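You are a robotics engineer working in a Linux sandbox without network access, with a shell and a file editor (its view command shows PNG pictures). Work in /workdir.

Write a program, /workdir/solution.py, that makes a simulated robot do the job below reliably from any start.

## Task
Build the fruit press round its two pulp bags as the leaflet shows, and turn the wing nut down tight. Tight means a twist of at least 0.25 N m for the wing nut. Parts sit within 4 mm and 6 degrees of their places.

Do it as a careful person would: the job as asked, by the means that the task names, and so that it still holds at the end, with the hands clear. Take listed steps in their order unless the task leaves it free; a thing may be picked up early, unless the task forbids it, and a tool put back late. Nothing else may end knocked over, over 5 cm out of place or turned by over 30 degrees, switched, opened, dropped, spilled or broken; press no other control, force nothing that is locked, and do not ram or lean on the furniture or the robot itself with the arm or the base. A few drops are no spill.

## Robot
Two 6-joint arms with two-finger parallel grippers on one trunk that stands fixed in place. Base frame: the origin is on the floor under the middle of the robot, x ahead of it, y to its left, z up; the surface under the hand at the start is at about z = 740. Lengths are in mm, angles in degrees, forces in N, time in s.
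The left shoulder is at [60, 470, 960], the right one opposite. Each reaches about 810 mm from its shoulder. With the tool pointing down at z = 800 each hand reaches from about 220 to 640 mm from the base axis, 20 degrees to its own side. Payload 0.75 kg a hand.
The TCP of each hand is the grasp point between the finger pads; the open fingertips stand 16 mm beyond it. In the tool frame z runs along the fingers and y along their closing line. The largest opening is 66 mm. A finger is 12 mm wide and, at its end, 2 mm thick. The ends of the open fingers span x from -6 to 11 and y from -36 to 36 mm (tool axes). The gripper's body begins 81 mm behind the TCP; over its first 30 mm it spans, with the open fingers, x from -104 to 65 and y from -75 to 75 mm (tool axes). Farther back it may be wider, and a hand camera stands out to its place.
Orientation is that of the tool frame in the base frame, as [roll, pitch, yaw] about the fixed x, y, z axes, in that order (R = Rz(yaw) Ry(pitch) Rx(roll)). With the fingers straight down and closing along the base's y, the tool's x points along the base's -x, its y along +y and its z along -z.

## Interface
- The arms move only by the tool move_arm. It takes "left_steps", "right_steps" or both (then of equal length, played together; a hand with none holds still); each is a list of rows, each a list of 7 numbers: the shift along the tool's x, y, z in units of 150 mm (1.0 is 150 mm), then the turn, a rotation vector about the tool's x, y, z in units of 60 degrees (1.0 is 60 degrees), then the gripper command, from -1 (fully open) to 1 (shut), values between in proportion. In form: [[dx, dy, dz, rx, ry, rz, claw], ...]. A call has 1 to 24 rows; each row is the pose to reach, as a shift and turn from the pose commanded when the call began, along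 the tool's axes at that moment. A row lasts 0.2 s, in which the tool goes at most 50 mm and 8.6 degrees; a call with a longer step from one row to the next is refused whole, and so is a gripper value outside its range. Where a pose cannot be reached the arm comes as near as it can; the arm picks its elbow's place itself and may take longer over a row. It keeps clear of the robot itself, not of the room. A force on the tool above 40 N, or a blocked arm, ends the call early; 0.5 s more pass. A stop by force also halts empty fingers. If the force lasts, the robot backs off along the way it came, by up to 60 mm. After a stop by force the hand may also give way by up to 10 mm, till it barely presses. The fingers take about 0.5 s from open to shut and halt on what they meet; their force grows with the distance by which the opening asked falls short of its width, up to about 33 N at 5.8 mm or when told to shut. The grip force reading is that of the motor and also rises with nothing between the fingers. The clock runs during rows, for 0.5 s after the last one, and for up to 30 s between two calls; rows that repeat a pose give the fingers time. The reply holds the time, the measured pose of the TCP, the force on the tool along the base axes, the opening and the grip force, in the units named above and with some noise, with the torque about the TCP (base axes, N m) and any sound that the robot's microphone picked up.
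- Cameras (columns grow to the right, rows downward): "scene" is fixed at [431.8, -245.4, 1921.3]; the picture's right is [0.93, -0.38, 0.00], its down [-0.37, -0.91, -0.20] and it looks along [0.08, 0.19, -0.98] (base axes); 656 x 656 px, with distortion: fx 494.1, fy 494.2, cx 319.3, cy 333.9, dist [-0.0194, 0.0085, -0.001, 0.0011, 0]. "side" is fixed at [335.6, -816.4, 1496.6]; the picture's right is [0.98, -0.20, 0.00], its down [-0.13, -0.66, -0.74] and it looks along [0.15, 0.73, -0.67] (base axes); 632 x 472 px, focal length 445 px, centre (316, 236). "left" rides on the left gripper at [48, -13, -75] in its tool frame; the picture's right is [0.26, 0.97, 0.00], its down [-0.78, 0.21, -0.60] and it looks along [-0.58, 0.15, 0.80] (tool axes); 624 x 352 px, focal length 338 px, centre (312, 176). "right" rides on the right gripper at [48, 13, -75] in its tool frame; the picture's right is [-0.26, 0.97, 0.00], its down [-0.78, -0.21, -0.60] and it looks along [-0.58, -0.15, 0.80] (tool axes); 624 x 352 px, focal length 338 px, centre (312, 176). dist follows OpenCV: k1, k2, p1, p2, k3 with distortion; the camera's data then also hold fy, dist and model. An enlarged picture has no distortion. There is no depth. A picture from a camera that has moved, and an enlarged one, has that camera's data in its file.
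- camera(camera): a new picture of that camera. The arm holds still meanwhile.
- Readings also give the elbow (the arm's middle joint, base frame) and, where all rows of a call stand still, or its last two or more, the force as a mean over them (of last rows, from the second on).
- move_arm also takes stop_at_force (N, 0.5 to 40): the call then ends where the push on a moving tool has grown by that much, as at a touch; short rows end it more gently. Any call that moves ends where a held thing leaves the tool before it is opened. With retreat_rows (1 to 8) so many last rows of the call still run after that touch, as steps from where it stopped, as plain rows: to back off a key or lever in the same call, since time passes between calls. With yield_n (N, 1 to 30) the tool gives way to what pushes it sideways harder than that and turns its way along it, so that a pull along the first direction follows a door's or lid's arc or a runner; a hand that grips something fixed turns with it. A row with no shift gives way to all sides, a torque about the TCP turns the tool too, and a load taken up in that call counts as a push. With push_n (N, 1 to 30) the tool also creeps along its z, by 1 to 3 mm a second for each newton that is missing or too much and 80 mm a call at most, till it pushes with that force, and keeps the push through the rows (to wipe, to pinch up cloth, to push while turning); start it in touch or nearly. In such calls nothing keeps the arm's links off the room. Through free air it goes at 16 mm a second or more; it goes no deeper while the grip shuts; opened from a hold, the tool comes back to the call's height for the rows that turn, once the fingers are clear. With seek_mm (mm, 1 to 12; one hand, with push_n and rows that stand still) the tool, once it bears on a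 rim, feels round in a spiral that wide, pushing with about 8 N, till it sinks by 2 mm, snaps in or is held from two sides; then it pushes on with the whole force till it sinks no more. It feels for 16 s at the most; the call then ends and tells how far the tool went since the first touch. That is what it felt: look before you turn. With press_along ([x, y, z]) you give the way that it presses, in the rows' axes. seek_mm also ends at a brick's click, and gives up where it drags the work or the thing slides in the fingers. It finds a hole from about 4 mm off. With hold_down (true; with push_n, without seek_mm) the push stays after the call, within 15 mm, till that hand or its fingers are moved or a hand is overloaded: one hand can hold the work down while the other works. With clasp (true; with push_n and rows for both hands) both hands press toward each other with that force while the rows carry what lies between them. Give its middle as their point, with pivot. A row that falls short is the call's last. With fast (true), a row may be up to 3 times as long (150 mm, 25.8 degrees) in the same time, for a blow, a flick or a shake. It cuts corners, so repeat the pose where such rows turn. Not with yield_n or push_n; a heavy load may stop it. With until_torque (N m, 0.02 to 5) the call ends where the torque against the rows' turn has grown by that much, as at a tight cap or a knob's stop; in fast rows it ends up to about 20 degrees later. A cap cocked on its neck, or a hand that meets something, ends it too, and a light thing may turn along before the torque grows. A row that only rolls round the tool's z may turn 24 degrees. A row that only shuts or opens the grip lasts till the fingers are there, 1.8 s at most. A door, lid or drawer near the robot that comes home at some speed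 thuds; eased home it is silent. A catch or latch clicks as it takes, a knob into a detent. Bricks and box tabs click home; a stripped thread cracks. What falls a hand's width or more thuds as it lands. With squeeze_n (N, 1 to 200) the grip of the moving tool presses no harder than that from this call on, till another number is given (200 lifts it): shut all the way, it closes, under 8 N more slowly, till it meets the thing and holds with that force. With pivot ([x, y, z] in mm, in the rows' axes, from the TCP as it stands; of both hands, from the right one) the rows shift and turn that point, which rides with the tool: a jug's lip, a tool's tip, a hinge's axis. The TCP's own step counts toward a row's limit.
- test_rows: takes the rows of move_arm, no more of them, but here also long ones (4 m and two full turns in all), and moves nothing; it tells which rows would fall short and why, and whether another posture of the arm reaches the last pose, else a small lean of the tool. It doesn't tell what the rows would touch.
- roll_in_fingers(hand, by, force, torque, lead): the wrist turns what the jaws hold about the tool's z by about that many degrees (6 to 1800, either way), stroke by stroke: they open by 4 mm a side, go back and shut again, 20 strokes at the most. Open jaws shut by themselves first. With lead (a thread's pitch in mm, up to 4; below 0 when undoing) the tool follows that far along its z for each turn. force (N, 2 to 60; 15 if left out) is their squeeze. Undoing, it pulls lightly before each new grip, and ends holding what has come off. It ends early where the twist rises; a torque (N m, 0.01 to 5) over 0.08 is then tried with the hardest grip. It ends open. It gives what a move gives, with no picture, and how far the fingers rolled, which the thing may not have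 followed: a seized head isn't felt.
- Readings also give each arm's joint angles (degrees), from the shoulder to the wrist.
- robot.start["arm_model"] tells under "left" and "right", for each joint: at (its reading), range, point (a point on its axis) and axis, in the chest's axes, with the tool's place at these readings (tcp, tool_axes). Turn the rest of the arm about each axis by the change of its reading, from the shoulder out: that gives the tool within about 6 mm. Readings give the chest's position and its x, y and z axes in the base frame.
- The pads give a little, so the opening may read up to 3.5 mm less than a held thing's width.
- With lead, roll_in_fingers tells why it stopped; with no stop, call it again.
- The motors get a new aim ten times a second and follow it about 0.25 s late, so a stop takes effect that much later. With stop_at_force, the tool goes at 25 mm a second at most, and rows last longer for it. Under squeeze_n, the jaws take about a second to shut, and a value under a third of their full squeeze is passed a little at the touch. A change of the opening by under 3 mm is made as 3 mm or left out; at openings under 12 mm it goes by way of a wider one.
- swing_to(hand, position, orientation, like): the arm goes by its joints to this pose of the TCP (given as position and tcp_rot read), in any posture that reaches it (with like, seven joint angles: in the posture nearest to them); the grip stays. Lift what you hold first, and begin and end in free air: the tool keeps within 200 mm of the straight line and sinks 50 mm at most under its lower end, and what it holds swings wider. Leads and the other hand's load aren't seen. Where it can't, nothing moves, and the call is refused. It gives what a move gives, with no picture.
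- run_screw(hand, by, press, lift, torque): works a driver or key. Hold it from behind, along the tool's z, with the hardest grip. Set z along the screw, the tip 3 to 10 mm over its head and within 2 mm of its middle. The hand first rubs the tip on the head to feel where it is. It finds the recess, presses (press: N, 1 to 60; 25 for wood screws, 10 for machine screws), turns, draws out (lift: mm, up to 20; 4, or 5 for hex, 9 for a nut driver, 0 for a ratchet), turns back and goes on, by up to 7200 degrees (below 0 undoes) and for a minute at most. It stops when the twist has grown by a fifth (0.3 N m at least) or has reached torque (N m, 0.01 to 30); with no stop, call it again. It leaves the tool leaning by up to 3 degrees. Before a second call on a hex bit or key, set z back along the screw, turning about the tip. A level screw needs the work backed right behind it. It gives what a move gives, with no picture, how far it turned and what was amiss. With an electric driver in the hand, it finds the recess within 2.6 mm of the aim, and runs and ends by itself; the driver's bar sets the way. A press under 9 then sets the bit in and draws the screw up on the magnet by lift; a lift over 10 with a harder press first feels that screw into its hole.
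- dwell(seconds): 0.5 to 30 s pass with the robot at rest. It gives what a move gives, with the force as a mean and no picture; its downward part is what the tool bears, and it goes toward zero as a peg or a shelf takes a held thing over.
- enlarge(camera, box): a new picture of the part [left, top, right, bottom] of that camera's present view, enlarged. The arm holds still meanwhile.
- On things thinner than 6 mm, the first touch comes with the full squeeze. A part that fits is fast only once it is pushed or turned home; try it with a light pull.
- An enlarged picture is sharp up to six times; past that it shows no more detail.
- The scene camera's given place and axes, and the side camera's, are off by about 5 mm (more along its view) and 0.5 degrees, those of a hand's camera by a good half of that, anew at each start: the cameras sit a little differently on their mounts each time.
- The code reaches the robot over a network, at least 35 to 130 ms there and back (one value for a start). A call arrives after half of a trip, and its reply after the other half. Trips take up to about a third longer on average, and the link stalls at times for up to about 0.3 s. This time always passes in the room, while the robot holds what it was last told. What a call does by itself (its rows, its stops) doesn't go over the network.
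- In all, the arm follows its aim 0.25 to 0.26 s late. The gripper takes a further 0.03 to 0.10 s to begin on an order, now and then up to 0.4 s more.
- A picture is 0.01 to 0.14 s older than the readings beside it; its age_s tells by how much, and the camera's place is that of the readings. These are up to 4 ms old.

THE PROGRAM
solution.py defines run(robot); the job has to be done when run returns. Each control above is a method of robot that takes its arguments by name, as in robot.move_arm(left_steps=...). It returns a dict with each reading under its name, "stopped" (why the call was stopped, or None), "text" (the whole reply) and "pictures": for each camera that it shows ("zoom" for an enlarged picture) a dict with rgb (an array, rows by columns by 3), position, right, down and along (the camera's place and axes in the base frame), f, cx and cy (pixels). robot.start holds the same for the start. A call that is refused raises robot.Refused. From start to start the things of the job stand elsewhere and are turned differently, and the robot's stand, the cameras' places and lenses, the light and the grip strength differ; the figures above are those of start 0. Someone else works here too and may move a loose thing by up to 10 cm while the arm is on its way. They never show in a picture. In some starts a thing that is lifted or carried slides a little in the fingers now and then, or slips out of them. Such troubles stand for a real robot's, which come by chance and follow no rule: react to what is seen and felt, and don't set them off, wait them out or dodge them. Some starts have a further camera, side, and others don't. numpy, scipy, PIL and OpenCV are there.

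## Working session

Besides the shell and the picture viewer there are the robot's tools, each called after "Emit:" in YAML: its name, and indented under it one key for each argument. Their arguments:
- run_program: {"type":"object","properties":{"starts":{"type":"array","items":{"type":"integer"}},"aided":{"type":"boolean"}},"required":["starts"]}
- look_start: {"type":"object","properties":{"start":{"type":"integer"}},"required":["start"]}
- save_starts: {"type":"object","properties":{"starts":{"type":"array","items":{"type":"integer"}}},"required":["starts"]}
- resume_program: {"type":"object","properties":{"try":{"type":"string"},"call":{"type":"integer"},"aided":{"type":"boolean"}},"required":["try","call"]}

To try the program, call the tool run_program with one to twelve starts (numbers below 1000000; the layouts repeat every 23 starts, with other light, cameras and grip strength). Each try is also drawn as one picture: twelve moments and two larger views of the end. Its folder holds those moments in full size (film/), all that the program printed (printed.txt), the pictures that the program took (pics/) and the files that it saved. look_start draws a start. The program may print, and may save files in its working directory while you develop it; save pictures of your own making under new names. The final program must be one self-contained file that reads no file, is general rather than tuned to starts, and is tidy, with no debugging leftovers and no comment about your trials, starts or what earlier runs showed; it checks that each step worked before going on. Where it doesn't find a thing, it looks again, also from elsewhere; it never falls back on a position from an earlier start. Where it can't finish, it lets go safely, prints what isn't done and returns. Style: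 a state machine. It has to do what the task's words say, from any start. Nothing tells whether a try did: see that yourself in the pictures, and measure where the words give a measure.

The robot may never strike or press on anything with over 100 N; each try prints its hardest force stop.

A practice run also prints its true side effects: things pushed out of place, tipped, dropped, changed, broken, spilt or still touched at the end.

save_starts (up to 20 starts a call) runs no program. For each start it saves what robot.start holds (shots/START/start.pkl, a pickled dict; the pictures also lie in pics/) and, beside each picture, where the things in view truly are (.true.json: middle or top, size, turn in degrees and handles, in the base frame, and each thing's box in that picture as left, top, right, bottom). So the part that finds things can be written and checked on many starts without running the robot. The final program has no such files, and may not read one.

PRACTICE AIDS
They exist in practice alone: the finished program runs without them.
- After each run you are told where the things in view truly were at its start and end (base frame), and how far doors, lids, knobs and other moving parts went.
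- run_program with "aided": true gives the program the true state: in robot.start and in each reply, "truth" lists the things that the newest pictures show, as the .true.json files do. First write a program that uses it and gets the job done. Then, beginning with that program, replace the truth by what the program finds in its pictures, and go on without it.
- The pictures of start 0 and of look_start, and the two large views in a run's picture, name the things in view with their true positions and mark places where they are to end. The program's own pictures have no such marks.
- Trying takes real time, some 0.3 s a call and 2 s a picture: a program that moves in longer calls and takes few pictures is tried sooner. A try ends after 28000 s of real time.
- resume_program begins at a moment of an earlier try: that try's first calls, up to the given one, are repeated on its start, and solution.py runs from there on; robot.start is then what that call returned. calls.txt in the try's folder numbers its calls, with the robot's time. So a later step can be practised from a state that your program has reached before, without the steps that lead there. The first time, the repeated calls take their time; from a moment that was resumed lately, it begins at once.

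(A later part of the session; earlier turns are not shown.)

```bash
cd /workdir && cat src/52_nudging.py src/55_leaflet.py src/60_cell.py
```

```text
# ---------------------------------------------------------------- planning to move a part with the fingertips

FINGERTIP, HOVER = np.array([5.5, 0, 16]), 7.0
# Parts under this weight may be dragged along the bench by their top, and passed to and fro.
LIGHT = 0.06
# Standing a bag up: how far the fingertips have drawn and sunk, and how hard they draw and press down.
TIPPING = np.array([(0, 2, 0, 8), (7, 2, 2, 8), (28, 2, 2, 8), (35, 2, 0, 8), (70, 2, 0, 8), (84, -8, 0, 0)])
MAT_COLUMN = Solids.prism(MAT_OUTLINE, 0, 2000)


class Nudge(Taking):
    """How the fingertips move a part without holding it. They come to it like in a Taking, go on by the
    shift touch, make a level stroke, and leave it at the pose outcome."""

    def __init__(self, arm, part, tool, opening, q, score, touch, stroke, outcome):
        super().__init__(arm, part, inv(part.pose) @ tool, None, opening, 0.0, q, score)
        self.touch, self.stroke, self.outcome = touch, stroke, outcome
        self.tips = outcome[2, :3] @ part.pose[2, :3] < 0.7


def flats(part):
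    """Spots on a part, with their normals, that are wide enough for a fingertip."""
    spots, normals = apply(part.pose, part.kind.points), part.kind.normals @ part.pose[:3, :3].T
    around = 7 * unit(np.cross(normals[:, None], np.vstack([np.eye(3), -np.eye(3)])))
    wide = part.solids.distance((spots - 3 * normals)[:, None] + around, 1).max(1) < 0
    return spots[wide], normals[wide]


def handholds(part, count=14):
    """Spots far apart, with their normals, to drag a part by its top or to push it by its side."""
    if fallen(part):
        axis = part.pose[:3, 2]
        return [(part.middle + 19.5 * Z, Z), (part.middle + 43 * axis, axis), (part.middle - 43 * axis, -axis)]
    spots, normals = flats(part)
    height = GROUND.distance(spots)
    good = (((normals[:, 2] > 0.65) & (part.kind.weight < LIGHT))
            | ((normals[:, 2] > -0.65) & (normals[:, 2] < 0.3) & (height > 11) & (height < 28)))
    spots, normals, chosen = spots[good], normals[good], [0][:good.sum()]
    while len(chosen) < min(count, len(spots)):
        chosen.append(np.linalg.norm(spots[:, None] - spots[chosen], axis=2).min(1).argmax())
    return zip(spots[chosen], normals[chosen])


def slides(part, spot, strokes, swerving, steps=8):
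    """A part's poses (stroke, step) while a fingertip that sticks to a spot on it makes straight strokes."""
    gyration = 0.72 * ((part.points - part.middle)[:, :2] ** 2).sum(1).max()
    poses = [part.pose + np.zeros((len(strokes), 1, 1))]
    for step in range(steps):
        contact = spot + strokes * step / steps
        lever = (contact - poses[-1][:, :3, 3]) * [1, 1, 0]
        spin = swerving * np.cross(lever, strokes / steps)[:, 2] / (gyration + (lever ** 2).sum(1))
        poses.append(shift(contact + strokes / steps) @ turn(Z, np.degrees(spin)) @ shift(-contact) @ poses[-1])
    return np.stack(poses[1:], 1)


def unhindered(part, poses, obstacles):
    """Whether a part can go through the poses (last stack axis) without running into the obstacles."""
    sunk = np.minimum(obstacles.distance(apply(part.pose, part.kind.dots), 0), 0)
    return (obstacles.distance(apply(poses, part.kind.dots), 0) - sunk).min((-1, -2)) > -1.5


def stroking(arm, part, spot, normal, strokes, outcomes, obstacles):
    """For each stroke the best Nudge, if any, by which the fingers make it from a spot on a part.
    They are shut, or else spread across a fallen bag, which would roll or swerve under one fingertip."""
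    if fallen(part):
        opening, rolls = 36.0, np.array([0, 180])
        azimuths = azimuth(part.pose[:, 2]) + np.add.outer((0, 180), (0, 18, -18, 36, -36) if normal[2] > 0.5 else [0]).ravel()
    else:
        opening, rolls = 0.0, np.array([0, 180, 90, -90])
        azimuths = azimuth(part.middle - arm.shoulder) + np.arange(-100, 101, 20)
    aims = (turn(Z, azimuths)[:, None, None] @ turn(Y, np.arange(120, 181, 12))[:, None] @ turn(Z, rolls)).reshape(-1, 4, 4)
    touch = -(HOVER + opening / 3) * normal
    tools = shift(spot - touch) @ aims @ shift(-FINGERTIP)
    scores = appraise(arm, tools[:, None], opening, obstacles + part.solids)[0]
    tools = tools[ranked(scores + np.abs(aims[:, 2, 0]) - 2 * aims[:, :3, 2] @ normal, 24)[::1 if opening else 2]]
    for stroke, outcome in zip(strokes, outcomes):
        scores, q = appraise(arm, shift(touch + np.outer((0, 0.3, 0.65, 1), stroke)) @ tools[:, None], opening, obstacles)
        for i in ranked(scores - 0.1 * np.arange(len(tools)), 1):
            yield Nudge(arm, part, tools[i], opening, q[i], scores[i] - np.linalg.norm(stroke) / 40, touch, stroke, outcome)


def slidings(arm, part, obstacles):
    """The Nudges by which an arm can slide a part along the bench."""
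    for spot, normal in handholds(part):
        on_top = normal[2] > 0.5
        ways = AROUND if on_top else heading(azimuth(-normal) + np.array([0, 18, -18, 33, -33][:5 - 2 * fallen(part)]))
        strokes = np.vstack([length * ways for length in (30, 55, 85, 120)])
        poses = slides(part, spot, strokes, not on_top and not fallen(part))
        free = unhindered(part, poses, obstacles + GROUND) & (poses[:, -1, 0, 3] > -200) & (np.abs(poses[:, -1, 1, 3]) < 540)
        yield from stroking(arm, part, spot, normal, strokes[free], poses[free, -1], obstacles)


def tippings(arm, part, obstacles):
    """The Nudges that stand a fallen bag on an end: the fingertips press on it near that end and draw it over.
    It has to come to stand clear of the mat's edge."""
    askew, pitches, rolls = np.array(list(itertools.product((0, 18, -18, 36, -36), (58, 51, 44), (0, 180, 90, -90)))).T
    for way in np.outer((1, -1), part.pose[:3, 2])[:2 * fallen(part)]:
        ahead, up, touch = unit(way * [1, 1, 0]), unit(Z - way[2] * way), -11 * Z
        hinge, spot = part.middle + 40 * way - 19.5 * up, part.middle + 22 * way + 19.5 * up
        poses = shift(hinge) @ turn(np.cross(Z, ahead), np.linspace(0, angle_between(way, -Z), 7)) @ shift(-hinge) @ part.pose
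        outside = MAT_COLUMN.distance(apply(poses[-1], part.kind.corners))
        clear = max(outside.min(), -outside.max())
        if clear > 2 and unhindered(part, shift(4 * Z) @ poses[1:], obstacles.grown(3)):
            tools = shift(spot - touch) @ pointing(azimuth(ahead) + askew, pitches, rolls) @ shift(-FINGERTIP)
            scores, q = appraise(arm, shift(touch + TIPPING[[0, 4, 5], :2] @ [ahead, -Z]) @ tools[:, None], 0.0, obstacles)
            scores = scores - np.abs(pitches - 57) / 10 - np.abs(askew) / 12 - (rolls % 180 == 0) + min(clear - 25, 0) / 4
            for i in ranked(scores, 6)[::2]:
                yield Nudge(arm, part, tools[i], 0.0, q[i], scores[i], touch, TIPPING[-1, 0] * ahead, poses[-1])


def prospect(nudge, obstacles):
    """How handily a part will lie after a Nudge. A fallen bag should be easy to stand up even if it goes astray."""
    arm, moved = nudge.arm, Part(nudge.part.kind, nudge.outcome)
    if fallen(moved):
        level = shift(moved.middle) @ turn(Z, azimuth(moved.pose[:, 2])) @ turn(Y, 90)
        return np.mean([max((tip.score for tip in tippings(arm, Part(BAG, shift(astray) @ level), obstacles)), default=-15)
                        for astray in (0 * Z, *(12 * heading(np.arange(0, 360, 90))))]) - 15
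    ease = np.sort(pick_options(arm, moved, obstacles, *SQUARE[0])[0] + Grasps.of(moved.kind).merits)[-40:].clip(-12).mean()
    return (ease + obstacles.distance(moved.points, 40).mean() / 4 - 10 * pinned(moved, obstacles)
            - max(np.linalg.norm(moved.middle - arm.shoulder) - 600, 0) / 8)


def plan_nudging(arms, parts, job, values, surroundings, failures):
    """The Nudge after which one of the parts is best to be taken, or else lies most handily; None if there is none."""
    nudges = [nudge for part in parts for arm in arms if np.linalg.norm(part.middle - arm.shoulder) < 830
              for sort in (tippings, slidings) for nudge in sort(arm, part, surroundings(part))]
    distinct = {}
    for nudge in nudges:
        nudge.score -= 7 * likeness(nudge.tool, failures)
    for nudge in sorted(nudges, key=lambda nudge: nudge.score):
        distinct[tuple((twist(nudge.outcome @ inv(nudge.part.pose) @ shift(nudge.part.middle)) / 14).round())] = nudge
    ranking = sorted(distinct.values(), key=lambda nudge: -nudge.score - prospect(nudge, surroundings(nudge.part)) - 50 * nudge.tips)
    possible = [nudge for nudge in ranking[:25] if nudge.find_way(surroundings(nudge.part))]
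    return next((nudge for nudge in possible[:10] if fallen(nudge.part)
                 or plan_picking(arms, [Part(job.kind, nudge.outcome)], job, values,
                                 lambda _: surroundings(nudge.part), [], SQUARE)), next(iter(possible), None))


def plan_adjusting(arms, part, goal, obstacles):
    """The best Nudge that drags a part in the press by its top to a goal close by; None if there is none.
    From its trailing end, a tall part is least likely to tip."""
    spots, normals = flats(part)
    nudges, way = [], unit((goal[:3, 3] - part.middle) * [1, 1, 0])
    for spot in spots[normals[:, 2] > 0.9]:
        stroke = (apply(goal @ inv(part.pose), spot[None]) - spot) * [1, 1, 0]
        outcomes = shift(stroke) @ part.pose
        left = np.linalg.norm(apply(outcomes[0] - goal, part.kind.corners)[:, :2], axis=1).max()
        for nudge in (nudge for arm in arms for nudge in stroking(arm, part, spot, Z, stroke, outcomes, obstacles)):
            nudge.score -= 2 * left + (spot - part.middle) @ way / 8
            nudges.append(nudge)
    return next((nudge for nudge in sorted(nudges, key=lambda nudge: -nudge.score)[:10] if nudge.find_way(obstacles)), None)


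# ---------------------------------------------------------------- the leaflet

def about_spindle(angle, radius, height):
    return turn(Z, angle) @ shift((radius, 0, height))


LEAFLET = [
    Job(SLEEVE, about_spindle(0, 0, 858), 164, [(3, 0), (25, -1.5), (50, -4)], 0.8),
    *(Job(STAVE, about_spindle(angle, 58.3, 852), 27, [(2, 0), (12, -1), (16, -3)], 0.7)
      for angle in (18, -18, 54, -54, 90, -90, 126, -126, 162, -162)),
    Job(HOOP, about_spindle(0, 0, 907), 15, [(0, 0), (4, -1), (8, -2)], 0.8),
    *(Job(BAG, about_spindle(angle, 31.2, 861), 99, [(28, 0), (36, -1), (48, -3)], 1.0) for angle in (0, 180)),
    *(Job(BOARD, about_spindle(angle, 30.2, 915), 13, [(1, 0), (4, -1), (7, -2.5)], 0.8) for angle in (90, -90)),
    *(Job(BLOCK, about_spindle(angle, 21.5, 938), 3, [(0, 0)], 0.8) for angle in (0, 180)),
    Job(PLATE, about_spindle(0, 0, 956), 32, [(0, 0), (5, -1)], 0.8),
    Job(NUT, about_spindle(np.arange(0, 180, 30), 0, 987.2), 8, [(2, 0)], 0.6),
]


# ---------------------------------------------------------------- the bench as the robot knows it

# Where the left camera looks at the bench from, and at what (base frame); the right one mirrors it.
LOOKOUTS = np.array([
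    [(400, 170, 1090), (540, 20, 800)], [(500, 270, 1050), (540, 50, 790)], [(300, 120, 1030), (470, 40, 780)],
    [(400, 290, 1050), (370, 100, 755)], [(330, 260, 1050), (400, 420, 755)], [(470, 330, 1050), (610, 450, 755)],
    [(540, 400, 1030), (630, 220, 755)]], float)
UNKNOWN = Solids.box((-300, 400), (-620, 620), (TABLE, 890))
CLEAR_FIT = 0.5


class Cell:
    """The two arms, the scene camera, and the parts that lie loose or are built in, the base first."""

    def __init__(self, robot):
        self.robot, self.arms = robot, [Arm(robot, hand) for hand in HANDS]
        self.loose, self.built, self.stands = [], [Part(BASE, np.eye(4))], RACK_SOLID
        self.scene = self.close_up = None

    @property
    def press(self):
        return self.built[0].pose

    @property
    def cover(self):
        return RACK_SOLID + bodies(self.built)

    def other(self, arm):
        return self.arms[arm is self.arms[0]]

    def obstacles(self, but=None):
        return self.stands + bodies(part for part in self.loose + self.built if part is not but)

    # Moving

    def go(self, arm, q, extra=Solids()):
        """Swings an arm to the readings q, clear of everything; tells whether there was a way."""
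        other = self.other(arm)
        extra = extra + other.solids() + (other.held.solids if other.load else Solids())
        stops = route(arm, q, self.obstacles() + GROUND + extra)
        if stops:
            arm.swing(*stops)
        return stops is not None

    def park(self, arm, extra=Solids()):
        if not arm.parked and not self.go(arm, PARKED, extra):
            raise Trouble(f"the {arm.hand} arm has no way back")

    def travel(self, arm, q, later=(), extra=Solids()):
        """Swings an arm to the readings q; parks the other if it is in the way of this or of later postures."""
        other = self.other(arm)
        if arm.room(np.array([q, *later]), other.solids()).min() < 25 or not self.go(arm, q, extra):
            self.park(other, extra)
            if not self.go(arm, q, extra):
                raise Trouble(f"the {arm.hand} arm finds no way to its work")

    # Looking

    def zoom(self, point, half, cover=Solids()):
        """An enlarged view from the scene camera that reaches half mm to each side of a point."""
        whole = self.robot.start["pictures"]["scene"]
        local = apply(inv(self.scene), point[None])[0] / [1, 1, whole["f"]]
        half, size = half / local[2], np.array(whole["rgb"].shape[1::-1])
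        middle = np.clip(local[:2] / local[2] + (whole["cx"], whole["cy"]), half, size - half)
        picture = self.robot.enlarge(camera="scene", box=[*map(float, middle - half), *map(float, middle + half)])
        view = View.of(picture["pictures"]["zoom"], self.scene, cover)
        view.doubt = spread([0.6, 0.6, 1.5, 0.03, 0.03, 0.1])
        return view

    def find_press(self):
        """Clears the view and sets up the world frame."""
        for arm in self.arms:
            arm.swing(PARKED)
        height, width = self.robot.start["pictures"]["scene"]["rgb"].shape[:2]
        picture = self.robot.enlarge(camera="scene", box=[0, 0, width, height])["pictures"]["zoom"]
        base = find_kit(picture)
        self.scene, self.stands = base @ camera_pose(picture), RACK_SOLID + FURNITURE + TRUNK.at(base)
        for arm in self.arms:
            arm.calibration.base = base

    def overhead(self):
        tiles = [self.zoom(np.array([x, y, MAT]), 205) for y in (-420, -140, 140, 420) for x in (-130, 120)]
        top = View.overhead(tiles, (-300, 290), (-640, 640))
        before, top.doubt = top.T, spread([12, 12, 8, 0.5, 0.5, 0.6])
        if not locate_camera(top, self.built):
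            raise Trouble("the scene camera does not show the press clearly")
        self.scene = top.T @ inv(before) @ self.scene
        return top

    def press_zoom(self, cover):
        """An enlarged view of the press. The first places that view for good; later ones follow the press
        if it has been pushed."""
        view = self.zoom(890 * Z, 140, cover)
        if not self.close_up:
            locate_camera(view, self.built)
            self.close_up = view.T, view.doubt
        view.T, view.doubt = self.close_up[0], np.zeros((6, 6))
        for sigma, coarse in ((1.5, (3, 2)), (18, (16, 10, 6, 3, 2))):
            fit = Fit(BASE.edges, self.press, [view], self.press, spread([sigma, sigma, 0.01, 0.01, 0.01, sigma / 2]),
                      bodies(self.built[1:]), BASE.core).solve(coarse, count=240, keep=2)
            if fit.count < 40 or fit.quality > 0.7:
                break
        if fit.count >= 40 and fit.quality > 0.7 and np.linalg.norm(fit.d) > 0.7:
            push = fit.pose @ inv(self.press)
            for part in self.built:
                part.pose = push @ part.pose
        view.doubt = self.close_up[1]
        return view

    def look_round(self, arm, lookouts):
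        """Views of the bench from near some lookouts; each calibrates the arm further."""
        views, missed = [], []
        near = np.array(list(itertools.product((0, -35, -70), (0, 35, -35), (0, -30))), float)
        for eye, target in lookouts:
            q = viewpoint(arm, eye + near, target, lambda place: -np.linalg.norm(place - eye) / 25, self.obstacles() + UNKNOWN)
            if q is not None and self.go(arm, q, UNKNOWN):
                arm.glide(arm.calibration.tool(q) @ shift(4 * Z))
                views.append(arm.picture())
                missed += [views[-1]] * (not arm.calibrate(views[-1], self.built))
        self.park(arm, UNKNOWN)
        for view in missed:
            arm.calibrate(view, self.built)
        if len(arm.calibration.sightings) < 3:
            raise Trouble(f"the {arm.hand} camera does not show the press clearly")
        return views

    def survey(self, offset, spot=None):
        """Finds the loose parts anew, all over the bench or round a spot; offset shifts the lookouts."""
        for arm in self.arms:
            self.park(arm)
        if self.close_up:
            self.press_zoom(Solids())
        top = self.overhead()
        if not self.close_up:
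            self.press_zoom(Solids())
        lookouts = np.array([apply(arm.calibration.base, (LOOKOUTS + [offset, 0 * offset]) * [1, SIDE[arm.hand], 1])
                             for arm in self.arms])
        wanted = np.ones(lookouts.shape[:2], bool)
        if spot is not None:
            eyes, targets = lookouts[:, :, 0], lookouts[:, :, 1]
            cost = angle_between(targets - eyes, spot - eyes) + np.linalg.norm(spot - eyes, axis=2) / 10
            wanted = cost <= np.sort(cost, None)[3]
            targets += (spot - targets) * 0.6
        views = [view for arm, some, chosen in zip(self.arms, lookouts, wanted) for view in self.look_round(arm, some[chosen])]
        self.loose = Finder(top, views, self.built).find(self.loose)

    def watch(self, arm, points, cover, keep_off, extra=Solids()):
        """Brings an arm's camera to where it sees most of some points, well clear of keep_off."""
        target, elevations = points.mean(0), np.radians([25, 40, 55, 70])
        ways = (AROUND[:, None] * np.cos(elevations)[:, None] + np.outer(np.sin(elevations), Z)).reshape(-1, 3)

        def worth(eye):
            return (12 * (1 - cover.hide(points, eye).mean()) - np.linalg.norm(eye - target) / 40
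                    - 4 * abs(unit(eye - target)[2] - 0.7))

        q = viewpoint(arm, target + np.vstack([200 * ways, 260 * ways, 330 * ways]), target, worth,
                      self.obstacles() + keep_off + extra, 1.5)
        if q is not None:
            arm.set_jaws(FULL_OPENING)
            if self.go(arm, q, extra):
                arm.glide(arm.calibration.tool(q) @ shift(3 * Z))

    def press_views(self, load=Solids()):
        """Views of the press from all cameras that face it, placed by the fixed things in them."""
        views = [self.press_zoom(Solids.union(arm.solids() for arm in self.arms).grown(2) + load)]
        views[0].cover = Solids.union(arm.solids() for arm in self.arms).grown(2)
        for arm in self.arms:
            camera = arm.tool @ arm.calibration.mount
            if angle_between(camera[:3, 2], 900 * Z - camera[:3, 3]) < 75 and not arm.parked:
                views.append(arm.picture(self.other(arm).solids()))
                arm.calibrate(views[-1], self.built, load)
        return views

    def measure(self, part, views, frame, sigmas, wide, cover, others=()):
        """The part as the views show it. Beforehand it is known to within sigmas along a frame's axes;
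        if it does not show there, it is sought at some other poses and within wide."""
        def fit(start, scatter, coarse, count):
            fit = Fit(part.kind.edges, start, views, frame, spread(scatter), cover, part.kind.core).solve(coarse, count=count)
            return Part(part.kind, fit.pose, fit.quality / part.kind.contrast)

        best = fit(part.pose, sigmas, (4, 3, 2), 240)
        for search in [*((T, sigmas, (4, 3, 2), 240) for T in others), (part.pose, wide, (10, 6, 4, 3, 2), 960)]:
            if best.quality < 0.68:
                seen = fit(*search)
                best = seen if seen.quality > best.quality + (0.09 if best.quality > CLEAR_FIT else 0.03) else best
        return best
```

```bash
cd /workdir && cat src/70_skills.py
```

```text
# ---------------------------------------------------------------- handling parts

# How far off a part may be at first and at worst: on the bench, in the other hand, in the jaws, in the press.
ON_BENCH = (2.5, 2.5, 2, 2.5, 2.5, 3), (10, 10, 4, 6, 6, 12)
OFFERED = (2, 2, 2, 2.5, 2.5, 2.5), (6, 6, 6, 10, 10, 10)
IN_JAWS = (2.5, 1.5, 2.5, 3, 4, 3), (7, 3, 7, 9, 18, 9)
JUST_SEEN = (1.5, 1.5, 1.5, 1.5, 2, 1.5), (5, 3, 5, 5, 15, 5)
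IN_PLACE = (2, 2, 2, 2, 2, 3), (7, 7, 14, 10, 10, 10)
# How far off a part may be that has slipped in the jaws, and a stave in its slot.
ASTRAY, LEANING = (8, 2, 8, 5, 7, 5), (1.5, 1.5, 0.5, 1.5, 1.5, 2)
# How far a bag drifts away from the hand as it drops into the press.
DRIFT = 1.2
# The parts that can be shifted once they lie in the press, and the misfit up to which a part sits well.
SHIFTABLE, WELL = (BAG, BOARD, BLOCK), 0.7


def check_hold(arm):
    """Makes sure that the load is still between the jaws."""
    if arm.opening < 4:
        kind = arm.load.kind
        arm.hold(None)
        raise Trouble(f"the {kind.name} has left the {arm.hand} hand")


def close_in(cell, taking, sigmas, cover):
    """From the outer end of its way in, an arm comes up to the part, measuring it as it goes.
    The farther the part seems to be from where it was, the more clearly it has to show."""
    arm, part, views = taking.arm, taking.part, []
    guess, obstacles = Part(part.kind, part.pose), cell.obstacles(part)
    for offset in taking.way.shifts[::-1]:
        arm.glide(shift(offset) @ taking.tool)
        views.append(arm.picture(cover))
        views[-1].doubt = Calibration.SCATTER
        seen = cell.measure(guess, views, shift(guess.middle), *sigmas, obstacles)
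        found = seen.quality > CLEAR_FIT + np.interp(np.linalg.norm(seen.middle - guess.middle), (10, 20), (0, 0.2))
        if found:
            part.pose = seen.pose
    if not found:
        raise Trouble(f"the {part.kind.name} is not where it was")
    if (obstacles + cover).gap(hand_points(taking.tool, taking.opening), HAND_BALLS[:, 3], 0).min() < -4:
        raise Trouble(f"the {part.kind.name} lies otherwise than it seemed")
    arm.settle(shift(taking.way.shifts[0]) @ taking.tool, PAD, 3.0, 3, 1.0)
    arm.glide(taking.tool, pace=10)


def take(cell, taking, sigmas, cover):
    """An arm closes in on the part and grips it."""
    arm, part = taking.arm, taking.part
    close_in(cell, taking, sigmas, cover)
    arm.settle(taking.tool, PAD, 1.5, 2)
    if np.linalg.norm(arm.miss(taking.tool, PAD)) > 7:
        raise Trouble(f"the {arm.hand} hand meets something on its way to the {part.kind.name}")
    grasp = inv(part.pose) @ arm.tool
    arm.set_jaws(0)
    arm.width = taking.width
    if not -8 < arm.opening - arm.width < 9:
        raise Trouble(f"the {arm.hand} hand did not get hold of the {part.kind.name}")
    arm.hold(Part(part.kind, inv(grasp)))


def load_views(cell, arm):
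    """Views of the load from the hand's own camera and from the scene camera."""
    check_hold(arm)
    other = cell.other(arm).solids()
    views = [arm.picture(other), cell.zoom(arm.held.middle, 120, (arm.solids() + other).grown(3))]
    views[0].doubt, views[1].doubt = np.zeros((6, 6)), 4 * views[1].doubt
    return views


def seat(arm, T):
    """Notes that the load is at the world pose T."""
    arm.load.pose, arm.width = inv(arm.tool) @ T, max(arm.width, arm.opening + 1)
    # A block's two sides differ by less than a picture shows; the opening tells which one the jaws hold.
    if arm.load.kind is BLOCK and (arm.opening > 22.1) != (abs(arm.load.pose[1, 2]) > 0.7):
        arm.load.pose = arm.load.pose @ turn(Y, 90)


def look_in_hand(cell, arm, grasp=None):
    """Finds how the load sits in the jaws, which may have squared it to a grasp.
    Tells whether it shows clearly, and much as it was when they shut."""
    views, before = load_views(cell, arm), arm.load.pose
    expected = Part(arm.load.kind, arm.tool @ (before if grasp is None else inv(grasp)))
    seen = cell.measure(expected, views, arm.tool @ shift(PAD), *IN_JAWS, Solids())
    seat(arm, seen.pose if seen.quality > CLEAR_FIT else expected.pose)
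    return seen.quality > CLEAR_FIT and gone(arm.tool @ before, seen.pose) < 12


def examine(cell, arm):
    """Holds the load out in two postures, and finds it however it has swivelled or slid in the jaws."""
    cell.park(cell.other(arm))
    tools, q = plan_showing(arm, cell.obstacles())
    cell.travel(arm, q)
    views = []
    for tool in tools:
        before = arm.tool
        arm.glide(tool, spin=7)
        for view in views:
            view.move(arm.tool @ inv(before))
        views += load_views(cell, arm)
    kind, pad = arm.load.kind, arm.tool @ shift(PAD)
    fits = {angle: Fit(kind.edges, pad @ turn(Y, angle) @ inv(pad) @ arm.held.pose, views, pad, spread(ASTRAY),
                       body=kind.core).solve((6, 4, 3, 2), count=480, keep=2) for angle in range(-180, 180, 15)}
    worth = {fit: fit.merit - 0.2 * fit.count - abs(angle) / 25 for angle, fit in fits.items()
             if HAND_SOLID.distance(apply(inv(arm.tool) @ fit.pose, kind.dots), 0).min() > -3}
    best = max(worth, key=worth.get, default=None)
    if not best or best.quality < CLEAR_FIT * kind.contrast:
        raise Trouble(f"the {kind.name} does not show clearly in the hand")
    seat(arm, best.pose)


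def back_off(cell, arm, liked, extra=Solids()):
    """Moves an arm, with its load, out of a tight spot."""
    way = way_out(arm, arm.tool, arm.q, arm.opening, cell.obstacles() + extra, liked, arm.load)
    try:
        arm.glide(*(way.outward(arm.tool) if way else [shift(50 * unit(liked[0])) @ arm.tool]))
    except OutOfReach:
        arm.swing(arm.q + 7 * LIFT)


def pick(cell, taking):
    """Picks a part up; tells whether it sits in the jaws as planned."""
    arm = taking.arm
    arm.set_jaws(taking.opening)
    cell.travel(arm, taking.way.q[-1], taking.way.q)
    take(cell, taking, ON_BENCH, cell.other(arm).solids())
    cell.loose.remove(taking.part)
    back_off(cell, arm, [Z])
    return look_in_hand(cell, arm, taking.grasp)


def hover(cell, nudge, sigmas):
    """Brings the fingertips to just off the part."""
    arm = nudge.arm
    arm.set_jaws(nudge.opening)
    cell.travel(arm, nudge.way.q[-1], nudge.way.q)
    close_in(cell, nudge, sigmas, cell.other(arm).solids())
    arm.settle(nudge.tool, FINGERTIP, 1.5, 2)


def drag(nudge, stroke, tolerance):
    """Touches the part and makes a stroke, aiming farther and farther till the fingertips have got there."""
    arm, force = nudge.arm, -5 * Z * (unit(nudge.touch)[2] < -0.5)
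    arm.glide(shift(nudge.touch) @ nudge.tool, pace=6, forces=force)
    aim = there = shift(stroke) @ arm.tool
    for _ in range(10):
        arm.glide(aim, pace=6 if aim is there else 50, forces=force)
        miss = arm.miss(there, FINGERTIP) * [1, 1, 0]
        if np.linalg.norm(miss) < tolerance:
            break
        aim = shift(-miss.clip(-10, 10)) @ aim
    arm.glide(arm.tool, forces=force)
    arm.glide(arm.tool, shift(-nudge.touch) @ arm.tool, forces=0 * Z)


def nudge_part(cell, nudge):
    """Slides a part along the bench, or stands it up."""
    arm, part = nudge.arm, nudge.part
    change, axes = nudge.outcome @ inv(part.pose), [unit(nudge.stroke), -Z]
    hover(cell, nudge, ON_BENCH)
    if nudge.tips:
        arm.glide(*shift(nudge.touch + TIPPING[:, :2] @ axes) @ nudge.tool, pace=7.5, forces=TIPPING[:, 2:] @ axes)
    else:
        drag(nudge, nudge.stroke, 6.0)
    part.pose, part.quality = change @ part.pose, 0.0
    back_off(cell, arm, backward(arm.tool))


def adjust(cell, nudge, goal):
    """Drags a part in the press to its goal."""
    hover(cell, nudge, IN_PLACE)
    tip = apply(nudge.tool, FINGERTIP[None])
    drag(nudge, (apply(goal @ inv(nudge.part.pose), tip) - tip)[0] * [1, 1, 0], 0.8)
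    back_off(cell, nudge.arm, backward(nudge.arm.tool))


def hand_over(cell, giver, q, taking):
    """The giver holds its load out at the readings q, and the other arm takes it; tells whether it sits as planned."""
    taker = taking.arm
    if giver.room(q, taker.solids()) < 25:
        cell.park(taker)
    cell.travel(giver, q)
    giver.glide(giver.calibration.tool(q))
    if not look_in_hand(cell, giver):
        raise Trouble(f"the {giver.load.kind.name} has moved in the hand")
    taking.part.pose = giver.held.pose
    taker.set_jaws(taking.opening)
    if not cell.go(taker, taking.way.q[-1]):
        raise Trouble(f"the {taker.hand} arm finds no way to the other hand")
    try:
        take(cell, taking, OFFERED, giver.solids())
    finally:
        giver.load.pose = inv(giver.tool) @ taking.part.pose
    giver.hold(None)
    giver.set_jaws(giver.width + 2 * STAND_OFF)
    back_off(cell, giver, backward(giver.tool)[1:], taker.solids() + taker.held.solids)
    taker.glide(taker.tool)
    return look_in_hand(cell, taker, taking.grasp)


def measure_load(cell, arm, sigmas):
    """Finds the load next to the press, so that the arm's readings tell where it is; gives the views."""
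    check_hold(arm)
    views = cell.press_views(arm.held.solids)
    seen = cell.measure(arm.held, views, arm.tool @ shift(PAD), *sigmas, cell.cover)
    if seen.quality < CLEAR_FIT:
        raise Trouble(f"the {seen.kind.name} does not show clearly in the hand")
    arm.load.pose = inv(arm.tool) @ seen.pose
    return views


def standing_out(cell, views, cover):
    """The directions from the spindle to the staves, first to the one whose top stands out farthest."""
    def reach(stave):
        others = cover + bodies(part for part in cell.built if part is not stave)
        fit = Fit(STAVE.edges, stave.pose, views, shift(stave.middle), spread(LEANING), others, STAVE.core)
        corners = apply(inv(cell.press) @ fit.solve((4, 3, 2), count=240).pose, STAVE.corners)
        return np.hypot(*corners[corners[:, 2] > stave.middle[2], :2].T).max()

    staves = sorted((part for part in cell.built if part.kind is STAVE), key=reach, reverse=True)
    return [unit((stave.middle - cell.press[:3, 3]) * [1, 1, 0]) for stave in staves]


def gather_staves(arm, tool, way, beyond):
    """Brings the hoop down tilted, outside of the stave in the direction way, draws that stave inward,
    and levels the hoop over the others. With the tool at tool, the hoop would be in its place."""
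    middle = (tool @ arm.load.pose)[:3, 3]
    for tilt, offset, height in ((6, 4.5, 26), (6, 4.5, 16), (6, -beyond, 16), (0, -beyond, 10)):
        T = shift(middle + offset * way + height * Z) @ turn(np.cross(Z, way), tilt) @ shift(-middle) @ tool
        arm.glide(T, pace=5, spin=2, free=tilt > 0)
        if tilt:
            arm.settle(T, arm.load.middle, 1.3, 2, 0.6)


def let_go(arm, putting):
    arm.hold(None)
    arm.set_jaws(arm.width + 2 * LET_GO)
    arm.glide(*putting.way_back.outward(arm.tool))


def put(cell, arm, job, putting, placed):
    """Sets the load into its place, trying again where it catches, and lets it go; placed is the part there."""
    kind, other, place = job.kind, cell.other(arm), inv(cell.press) @ putting.goal
    foot = -np.ptp(apply(place, kind.corners)[:, 2]) / 2 * place[2, :3]

    def tool_at(height, offset=0.0):
        return shift(height * Z + offset) @ cell.press @ place @ inv(arm.load.pose)

    def load_point(point):
        return apply(arm.load.pose, point[None])[0]

    sweep = [*putting.way_in.q, *putting.way_back.q]
    poised = Part(kind, shift(job.poised * Z) @ putting.goal)
    cell.travel(arm, putting.way_in.q[-1], sweep)
    edges = poised.edges.points
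    cell.watch(other, edges[np.argsort(edges[:, 2])[:2 * len(edges) // 3]][::2],
               cell.cover + arm.solids(arm.joints(tool_at(job.poised), sweep[0])),
               Solids.union(arm.solids(q) for q in sweep) + poised.solids + arm.held.solids)
    arm.glide(tool_at(job.poised + 4, putting.way_in.shifts[1]))
    planned = arm.load.pose
    measure_load(cell, arm, IN_JAWS)
    if gone(planned, arm.load.pose) > 10:
        raise Trouble(f"the {kind.name} has moved in the hand")
    arm.glide(tool_at(job.poised + 4, putting.way_in.shifts[0]), tool_at(job.poised + 4))
    first = max(job.entry - 12, putting.drop)
    for attempt in range(6):
        views, dither = measure_load(cell, arm, JUST_SEEN), 0.4 * attempt * heading(137 * attempt)
        if kind is HOOP and attempt != 2:
            gather_staves(arm, tool_at(0), standing_out(cell, views, arm.held.solids)[attempt // 4], 0.5 * attempt)
        else:
            arm.glide(tool_at(job.poised, dither))
            arm.settle(tool_at(job.poised, dither), load_point(foot), job.play)
        heights = np.linspace(first, putting.drop, 1 + int(np.ceil((first - putting.drop) / 45)))
        if all(arm.lower(tool_at(height, dither), load_point(foot)) for height in heights):
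            measure_load(cell, arm, JUST_SEEN)
            miss = arm.miss(tool_at(putting.drop), load_point(foot))
            if miss[2] < 4 and np.hypot(*miss[:2]) < 4:
                if kind is BAG:
                    arm.settle(tool_at(putting.drop, -DRIFT * unit(arm.tool[:3, 2] * [1, 1, 0])), load_point(foot), 1.0, 2)
                placed.pose = cell.press @ place
                return let_go(arm, putting)
        arm.glide(tool_at(job.poised + 4), free=False)
    raise Trouble(f"the {kind.name} does not go into its place")


def lay_down(cell, arm):
    """Sets the load on a free spot of the mat: handily if it can, else as it hangs under the hand."""
    kind = arm.load.kind
    hanging = kind.resting(-arm.load.pose[2, :3])
    for rest in (kind.rests[0], hanging, *kind.rests[1:3], shift(15 * Z) @ hanging):
        job = laying(arm, kind, rest, cell.obstacles())
        putting = plan_putting(arm, arm.load, arm.width, job, cell.obstacles())
        if putting:
            break
    else:
        raise Trouble(f"the {kind.name} cannot be laid down as it is held")
    tool = putting.goal @ inv(arm.load.pose)
    cell.travel(arm, putting.way_in.q[-1], putting.way_in.q)
    poised = shift(job.poised * Z) @ tool
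    arm.glide(*putting.way_in.outward(poised)[::-1], poised)
    arm.glide(shift(putting.drop * Z) @ tool, pace=7, free=False)
    laid = Part(kind, shift(putting.goal[2, 3] * Z - arm.held.middle[2] * Z) @ arm.held.pose)
    cell.loose.append(laid)
    let_go(arm, putting)
    return laid


def misfit(seen, goal):
    """How far a part is off its goal, in units of what is allowed: along the level, and out of it.
    Heights show least well, and a ring may have any turn."""
    x, y, z, roll, pitch, yaw = twist(shift(-goal[:3, 3]) @ seen.pose @ pose(goal[:3, :3].T))
    yaw = 0 if seen.kind in (SLEEVE, HOOP, NUT) else abs(yaw)
    return max(np.hypot(x, y) / 4, yaw / 6), max((abs(z) - 0.7) / 4, np.hypot(roll, pitch) / 6)


def inspect(cell, part):
    """The part as it sits at or near its place in the press. While it does not seem to sit well,
    each arm in turn takes a closer look."""
    place = inv(cell.press) @ part.pose
    others = turn(Z, np.array([30, 60, 90, 120, 150])) if part.kind is NUT else np.zeros((0, 4, 4))
    for arm in (None, *sorted(cell.arms, key=lambda arm: -arm.tool[0, 3])):
        if arm:
            cell.park(cell.other(arm), part.solids)
            cell.watch(arm, part.edges.points[::2], cell.cover, Solids(), part.solids)
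        views = cell.press_views(part.solids)
        part.pose = cell.press @ place
        seen = cell.measure(part, views, shift(part.middle), *IN_PLACE, cell.cover, part.pose @ others)
        if seen.quality > CLEAR_FIT and max(misfit(seen, part.pose)) < (1 if arm else WELL):
            break
    return seen
```

```bash
cd /workdir && cat src/75_nut.py src/80_machine.py
```

```text
# ---------------------------------------------------------------- turning the wing nut

CRANK_RADIUS, CRANK_HEIGHT = 36.0, 11.5
# The height of the nut's middle at the end of the thread, and how much thread one stroke of cranking may need.
SEAT, STROKE = 976.35, 1.45
# The twist asked for (N m), with a margin over what counts as tight, and the angle of one twist of the hand.
TIGHT, TWIST = 0.4, 70.0


def look_at_nut(cell, turned):
    """Measures the nut, which should have gone clockwise by an angle; gives the angle that it went."""
    nut = cell.built[-1]
    before = inv(cell.press) @ nut.pose
    nut.pose = nut.pose @ turn(Z, -turned)
    views = cell.press_views()
    seen = cell.measure(nut, views, shift(nut.middle), (0.7, 0.7, 1.2, 0.5, 0.5, 8), (1, 1, 2, 0.5, 0.5, 45),
                        bodies(cell.built[:-1]))
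    if seen.quality < CLEAR_FIT:
        raise Trouble("the nut does not show clearly")
    nut.pose = seen.pose
    went = azimuth(before[:, 0]) - azimuth((inv(cell.press) @ nut.pose)[:, 0])
    return turned + (went - turned + 90) % 180 - 90


def crank_path(arm, nut, pitch, flip, swing):
    """Tool poses by which the shut fingers push a wing from the arm's side of the spindle to the far side,
    swinging round with it by up to an angle; gives them with the angle that the nut turns."""
    home, end = azimuth(arm.shoulder - nut.middle), -110 - 0.8 * swing
    wing = (azimuth(nut.pose[:, 0]) - home - end - 25) % 180 + end + 25
    angles = np.append(np.linspace(wing + 38, end, 12), end + 18)
    tips = nut.middle + CRANK_RADIUS * heading(home + angles) + CRANK_HEIGHT * Z
    tools = shift(tips) @ pointing(home + np.interp(angles, (end, end + 205), (-swing, 30)), pitch, flip) @ shift(-PAD - Z)
    return np.array([shift(38 * Z) @ tools[0], *tools, shift(38 * Z) @ tools[-1]]), wing - end + 15


def longest_stroke(arm, middle, style):
    return crank_path(arm, Part(NUT, shift(middle) @ turn(Z, azimuth(arm.shoulder - middle) + 94 - 0.8 * style[2])), *style)[0]


def plan_cranking(cell):
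    """The arm and style for cranking, with the readings at the end of a stroke."""
    styles = list(itertools.product((0, 10, 20, 30), (0, 180), (50, 35, 20)))
    options, middle = [], cell.built[-1].middle - 14 * Z
    for arm in cell.arms:
        paths = np.array([longest_stroke(arm, middle, style)[::-1] for style in styles])
        scores, q = appraise(arm, paths, 0.0, cell.obstacles(cell.built[-1]))
        options += [(scores[i] + styles[i][2] / 15, arm, styles[i], q[i]) for i in ranked(scores, 6)]
    if not options:
        raise Trouble("no hand can crank the nut")
    return max(options, key=lambda option: option[0])[1:]


def thread_left(cell):
    """How far the nut can still go down."""
    plate, nut = cell.built[-2:]
    return nut.middle[2] - max(SEAT, plate.middle[2] + 19.5)


def watch_nut(cell, arm, sweep, at):
    """Brings the other arm's camera to the nut, out of the way of an arm's postures sweep; at is the
    posture in which the arm will be for the pictures."""
    cell.watch(cell.other(arm), cell.built[-1].edges.points[::3], bodies(cell.built[:-1]) + arm.solids(at),
               Solids.union(arm.solids(q) for q in sweep))


def crank_nut(cell):
    """Spins the nut down with a fingertip, half a turn a stroke, as long as it follows freely."""
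    arm, style, q = plan_cranking(cell)
    nut = cell.built[-1]
    sweep = arm.follow(longest_stroke(arm, nut.middle, style)[::-2], q)
    arm.set_jaws(0)
    cell.travel(arm, sweep[0], sweep)
    watch_nut(cell, arm, sweep, sweep[0])
    look_at_nut(cell, 0)
    for _ in range(16):
        if thread_left(cell) <= STROKE:
            break
        path, angle = crank_path(arm, nut, *style)
        arm.glide(path[0], pace=25, spin=7)
        arm.glide(*path[1:], spin=7, free=False)
        if look_at_nut(cell, angle) < max(angle - 45, 10):
            break


def plan_twisting(cell):
    """The best arm and grasp to twist the nut by its hub, with the way in and the angle that the hand can go."""
    nut, options = cell.built[-1], []
    styles = list(itertools.product((0, 180), (0, 12, -12), (0, 10, 20, 35, 50), (0, 180), (0, 4)))
    grasps = np.array([shift(height * Z) @ pointing(side + askew, pitch, flip) @ shift(-PAD)
                       for side, askew, pitch, flip, height in styles])
    for arm, angle in itertools.product(cell.arms, np.linspace(TWIST, 20, 6)):
        tools = nut.pose @ turn(Z, np.linspace(0, -angle, 7)) @ grasps[:, None]
        scores, q = appraise(arm, tools, 44.0, cell.obstacles(nut))
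        scores -= 0.1 * np.abs(styles)[:, 1]
        options += [(scores[i] + angle / 8, arm, tools[i], q[i], angle) for i in ranked(scores, 2)]
    for _, arm, tools, q, angle in sorted(options, key=lambda option: -option[0]):
        way = way_out(arm, tools[0], q, 44.0, cell.obstacles(), [Z])
        if way:
            return arm, inv(nut.pose) @ tools[0], way, angle
    raise Trouble("no hand can grip the nut")


def twist_nut(cell):
    """Grips the nut's hub and twists it as far as the hand can go, or till it is tight: then the jaws slide
    on the hub and bear on the wings. Gives the angles that the hand and the nut went, and whether the torque
    ended the twist."""
    arm, grasp, way, angle = plan_twisting(cell)
    nut, turns = cell.built[-1], turn(Z, -np.linspace(4, angle, 23))
    arm.set_jaws(44)
    sweep = [*arm.follow(nut.pose @ turns[::4] @ grasp, way.q[0]), *way.q]
    cell.travel(arm, way.q[-1], sweep)
    watch_nut(cell, arm, sweep, way.q[1])
    arm.glide(shift(way.shifts[0]) @ nut.pose @ grasp)
    look_at_nut(cell, 0)
    start = shift(nut.middle) @ turn(Z, azimuth(nut.pose[:, 0]))
    arm.settle(shift(way.shifts[0]) @ start @ grasp, PAD, 3.0, 3, 1.0)
    arm.glide(start @ grasp, pace=10)
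    arm.settle(start @ grasp, PAD, 1.2)
    arm.set_jaws(0)
    if abs(arm.opening - 34) > 6:
        raise Trouble("the hand did not get hold of the nut")
    gripped, resisted = arm.tool, False
    tools = start @ turns @ inv(start) @ gripped
    try:
        arm.glide(tools[0], spin=2, free=False)
        arm.glide(*tools[1:], spin=6, free=False, until_torque=TIGHT)
    except Stopped as stop:
        resisted = "torque" in str(stop)
    turned = -twist(arm.tool @ inv(gripped))[5]
    if resisted or arm.opening > 35:
        arm.glide(start @ turn(Z, 4) @ inv(start) @ arm.tool, free=False)
    arm.set_jaws(max(arm.opening, 34) + 12)
    back_off(cell, arm, [Z])
    return turned, look_at_nut(cell, turned), resisted


# ---------------------------------------------------------------- the state machine

class State(enum.Enum):
    (START, SURVEY, CHOOSE, NUDGE, PICK, EXAMINE, CARRY, HAND_OVER, PUT, LAY_DOWN, CHECK, ADJUST, CRANK, TIGHTEN,
     RECOVER, FINISH, END) = range(17)


class Builder:
    """Works through the leaflet. Each state is a method that returns the next state."""
    # How many setbacks it takes for one part, and in all, before it gives up.
    PATIENCE, ENDURANCE = 15, 60

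    def __init__(self, robot):
        self.cell, self.jobs, self.tight = Cell(robot), list(LEAFLET), False
        self.plan = self.values = self.placed = self.spot = self.troubled = None
        self.surveys = self.passes = self.adjustments = self.twists = 0
        self.mishaps = self.misses = self.setbacks = self.all_setbacks = 0
        self.failures, self.flaws = [], []

    @property
    def job(self):
        return self.jobs[0].at(self.cell.press)

    @property
    def holder(self):
        return next((arm for arm in self.cell.arms if arm.load), None)

    def run(self, state=State.START):
        while state is not State.END:
            try:
                state = getattr(self, state.name.lower())()
            except (Trouble, self.cell.robot.Refused, ArithmeticError, LookupError, ValueError, cv2.error) as trouble:
                print(f"{state.name}: {trouble}")
                self.troubled, state = state, self.set_back(State.RECOVER)

    def set_back(self, state):
        """Counts a setback; gives the state, or FINISH if there have been too many."""
        self.setbacks, self.all_setbacks = self.setbacks + 1, self.all_setbacks + 1
        return state if self.setbacks < self.PATIENCE and self.all_setbacks < self.ENDURANCE else State.FINISH

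    def start(self):
        self.cell.find_press()
        return State.SURVEY

    def survey(self):
        """Looks round the spot where something went otherwise than planned, or else all over the bench."""
        spot, self.spot = self.spot, None
        self.surveys += 1
        self.cell.survey(30 * heading(137 * self.surveys) * (self.surveys > 1), spot)
        return State.CHOOSE

    def rate_grasps(self):
        self.values = {arm: self.job.values(arm, self.cell.obstacles()) for arm in self.cell.arms}

    def choose(self):
        """Plans to take a part for the next place, or to move one so that it can be taken.
        One that lies on the press goes first; if it is stuck in the place itself, it has to stay."""
        cell, job = self.cell, self.job
        parts = [part for part in cell.loose if part.kind is job.kind]
        if not parts:
            raise Trouble(f"no {job.kind.name} is in view")
        self.rate_grasps()
        on_press = [part for part in parts if np.hypot(*part.middle[:2]) < 100 and part.middle[2] > 800]
        for some in filter(None, (on_press, parts)):
            task = cell.arms, some, job, self.values, cell.obstacles, self.failures
            self.plan = (self.misses % 3 == 2 and plan_nudging(*task)) or plan_taking(*task) or plan_nudging(*task)
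            if self.plan:
                return State.NUDGE if isinstance(self.plan, Nudge) else State.PICK
            for part in on_press:
                if np.linalg.norm(part.middle - job.middle) < 15:
                    cell.loose.remove(part)
                    self.flaws.append(f"set a {part.kind.name} right")
                    return self.build_in(part)
        raise Trouble(f"no {job.kind.name} can be taken")

    def attempt(self, skill):
        """Carries out the plan for a loose part; if that fails, the part has to be found anew."""
        part, tool = self.plan.part, self.plan.tool
        self.spot = part.middle
        try:
            return skill(self.cell, self.plan)
        except Trouble:
            self.failures.append(tool)
            self.misses, part.quality = self.misses + 1, 0.0
            raise

    def nudge(self):
        tool = self.plan.tool
        self.attempt(nudge_part)
        self.failures.append(tool)
        self.misses, self.spot = 0, self.plan.part.middle
        return self.set_back(State.SURVEY)

    def pick(self):
        self.passes = self.mishaps = self.adjustments = 0
        return State.CARRY if self.attempt(pick) else State.EXAMINE

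    def examine(self):
        examine(self.cell, self.holder)
        return State.CARRY

    def carry(self):
        """Plans to put the load in its place, else to pass it to the other hand, else to lay it down."""
        arm, other, obstacles = self.holder, self.cell.other(self.holder), self.cell.obstacles()
        self.placed = self.spot = None
        if self.mishaps >= 3:
            return State.LAY_DOWN
        hold = arm, arm.load, arm.width
        putting, passing = plan_putting(*hold, self.job, obstacles), None
        poor = not self.passes and putting and putting.score < self.values[other].max() - PASSING - 2
        if poor or (not putting and self.passes < 4):
            passing = plan_passing(*hold, other, self.values[other], obstacles)
        if not putting and not passing and self.passes < 3 and arm.load.kind.weight < LIGHT:
            passing = plan_lending(*hold, other, self.values[arm], obstacles)
        self.plan = passing or putting
        return State.HAND_OVER if passing else State.PUT if putting else State.LAY_DOWN

    def hand_over(self):
        as_planned = hand_over(self.cell, self.holder, *self.plan)
        self.passes += 1
        return State.CARRY if as_planned else State.EXAMINE

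    def put(self):
        self.placed = Part(self.job.kind, self.plan.goal)
        put(self.cell, self.holder, self.job, self.plan, self.placed)
        return State.CHECK

    def lay_down(self):
        self.spot = lay_down(self.cell, self.holder).middle
        return self.set_back(State.SURVEY)

    def check(self):
        """Measures the part that was just put; it may need shifting, or taking out again."""
        cell, seen = self.cell, inspect(self.cell, self.placed)
        level, height = misfit(seen, self.placed.pose)
        if seen.quality > CLEAR_FIT and seen.kind in SHIFTABLE and WELL < level < 3 and height < 1 and self.adjustments < 3:
            self.plan = plan_adjusting(cell.arms, seen, self.placed.pose, cell.obstacles())
            if self.plan:
                return State.ADJUST
        self.placed = None
        if seen.quality < CLEAR_FIT:
            raise Trouble(f"the {seen.kind.name} is not in its place")
        if max(level, height) < 1:
            return self.build_in(seen)
        print(f"CHECK: the {seen.kind.name} does not sit right")
        cell.loose.append(seen)
        return self.set_back(State.CHOOSE)

    def adjust(self):
        self.adjustments += 1
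        self.cell.loose.append(self.plan.part)
        try:
            adjust(self.cell, self.plan, self.placed.pose)
        finally:
            self.cell.loose.remove(self.plan.part)
        return State.CHECK

    def build_in(self, part):
        self.cell.built.append(part)
        self.jobs.pop(0)
        self.setbacks = self.misses = 0
        return State.CHOOSE if self.jobs else State.CRANK

    def crank(self):
        if thread_left(self.cell) > STROKE:
            crank_nut(self.cell)
        return State.TIGHTEN

    def tighten(self):
        """The nut is tight when, at the end of its thread, it stands still against a full twist."""
        turned, went, resisted = twist_nut(self.cell)
        self.twists += 1
        if went > 8 and self.twists < 40:
            return State.CRANK
        self.tight = went <= 8 and (resisted or turned > went + 30) and thread_left(self.cell) < 1
        return State.FINISH if self.tight else self.set_back(State.CRANK)

    def recover(self):
        """Frees the hands, and finds out what they hold."""
        cell = self.cell
        self.mishaps += 1
        reply = cell.robot.dwell(seconds=0.5)
        for arm in cell.arms:
            arm.read(reply)
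            if arm.opening < 4:
                arm.hold(None)
        for arm in sorted(cell.arms, key=lambda arm: arm.load is not None):
            other = cell.other(arm)
            near = other.solids() + bodies(filter(None, (other.load and other.held, not self.holder and self.placed)))
            if not arm.load and arm.claw == 1 and arm.opening > 4:
                arm.set_jaws(arm.opening + 2 * STAND_OFF)
            if arm.room(arm.q, cell.obstacles() + GROUND + near) < 15:
                back_off(cell, arm, [Z] if arm.load else backward(arm.tool), near)
        if self.holder:
            return State.CARRY if self.troubled is State.EXAMINE else State.EXAMINE
        if not self.jobs:
            self.jobs, self.placed = LEAFLET[-1:], cell.built.pop()
        if self.setbacks % 4 == 3:
            self.spot = None
        return State.START if cell.scene is None else State.CHECK if self.placed else State.SURVEY

    def finish(self):
        """Lets go, clears the hands, and tells what is left to do."""
        steps = [functools.partial(lay_down, self.cell, self.holder)] * (self.holder is not None)
        for step in steps + [functools.partial(self.cell.park, arm) for arm in self.cell.arms]:
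            try:
                step()
            except (Trouble, self.cell.robot.Refused) as trouble:
                print(f"FINISH: {trouble}")
        left = self.flaws + [f"fit the {job.kind.name}" for job in self.jobs] + ["tighten the wing nut"] * (not self.tight)
        print("Not done: " + ", ".join(left) if left else "The press is built and the wing nut is tight.")
        return State.END


def run(robot):
    Builder(robot).run()
```

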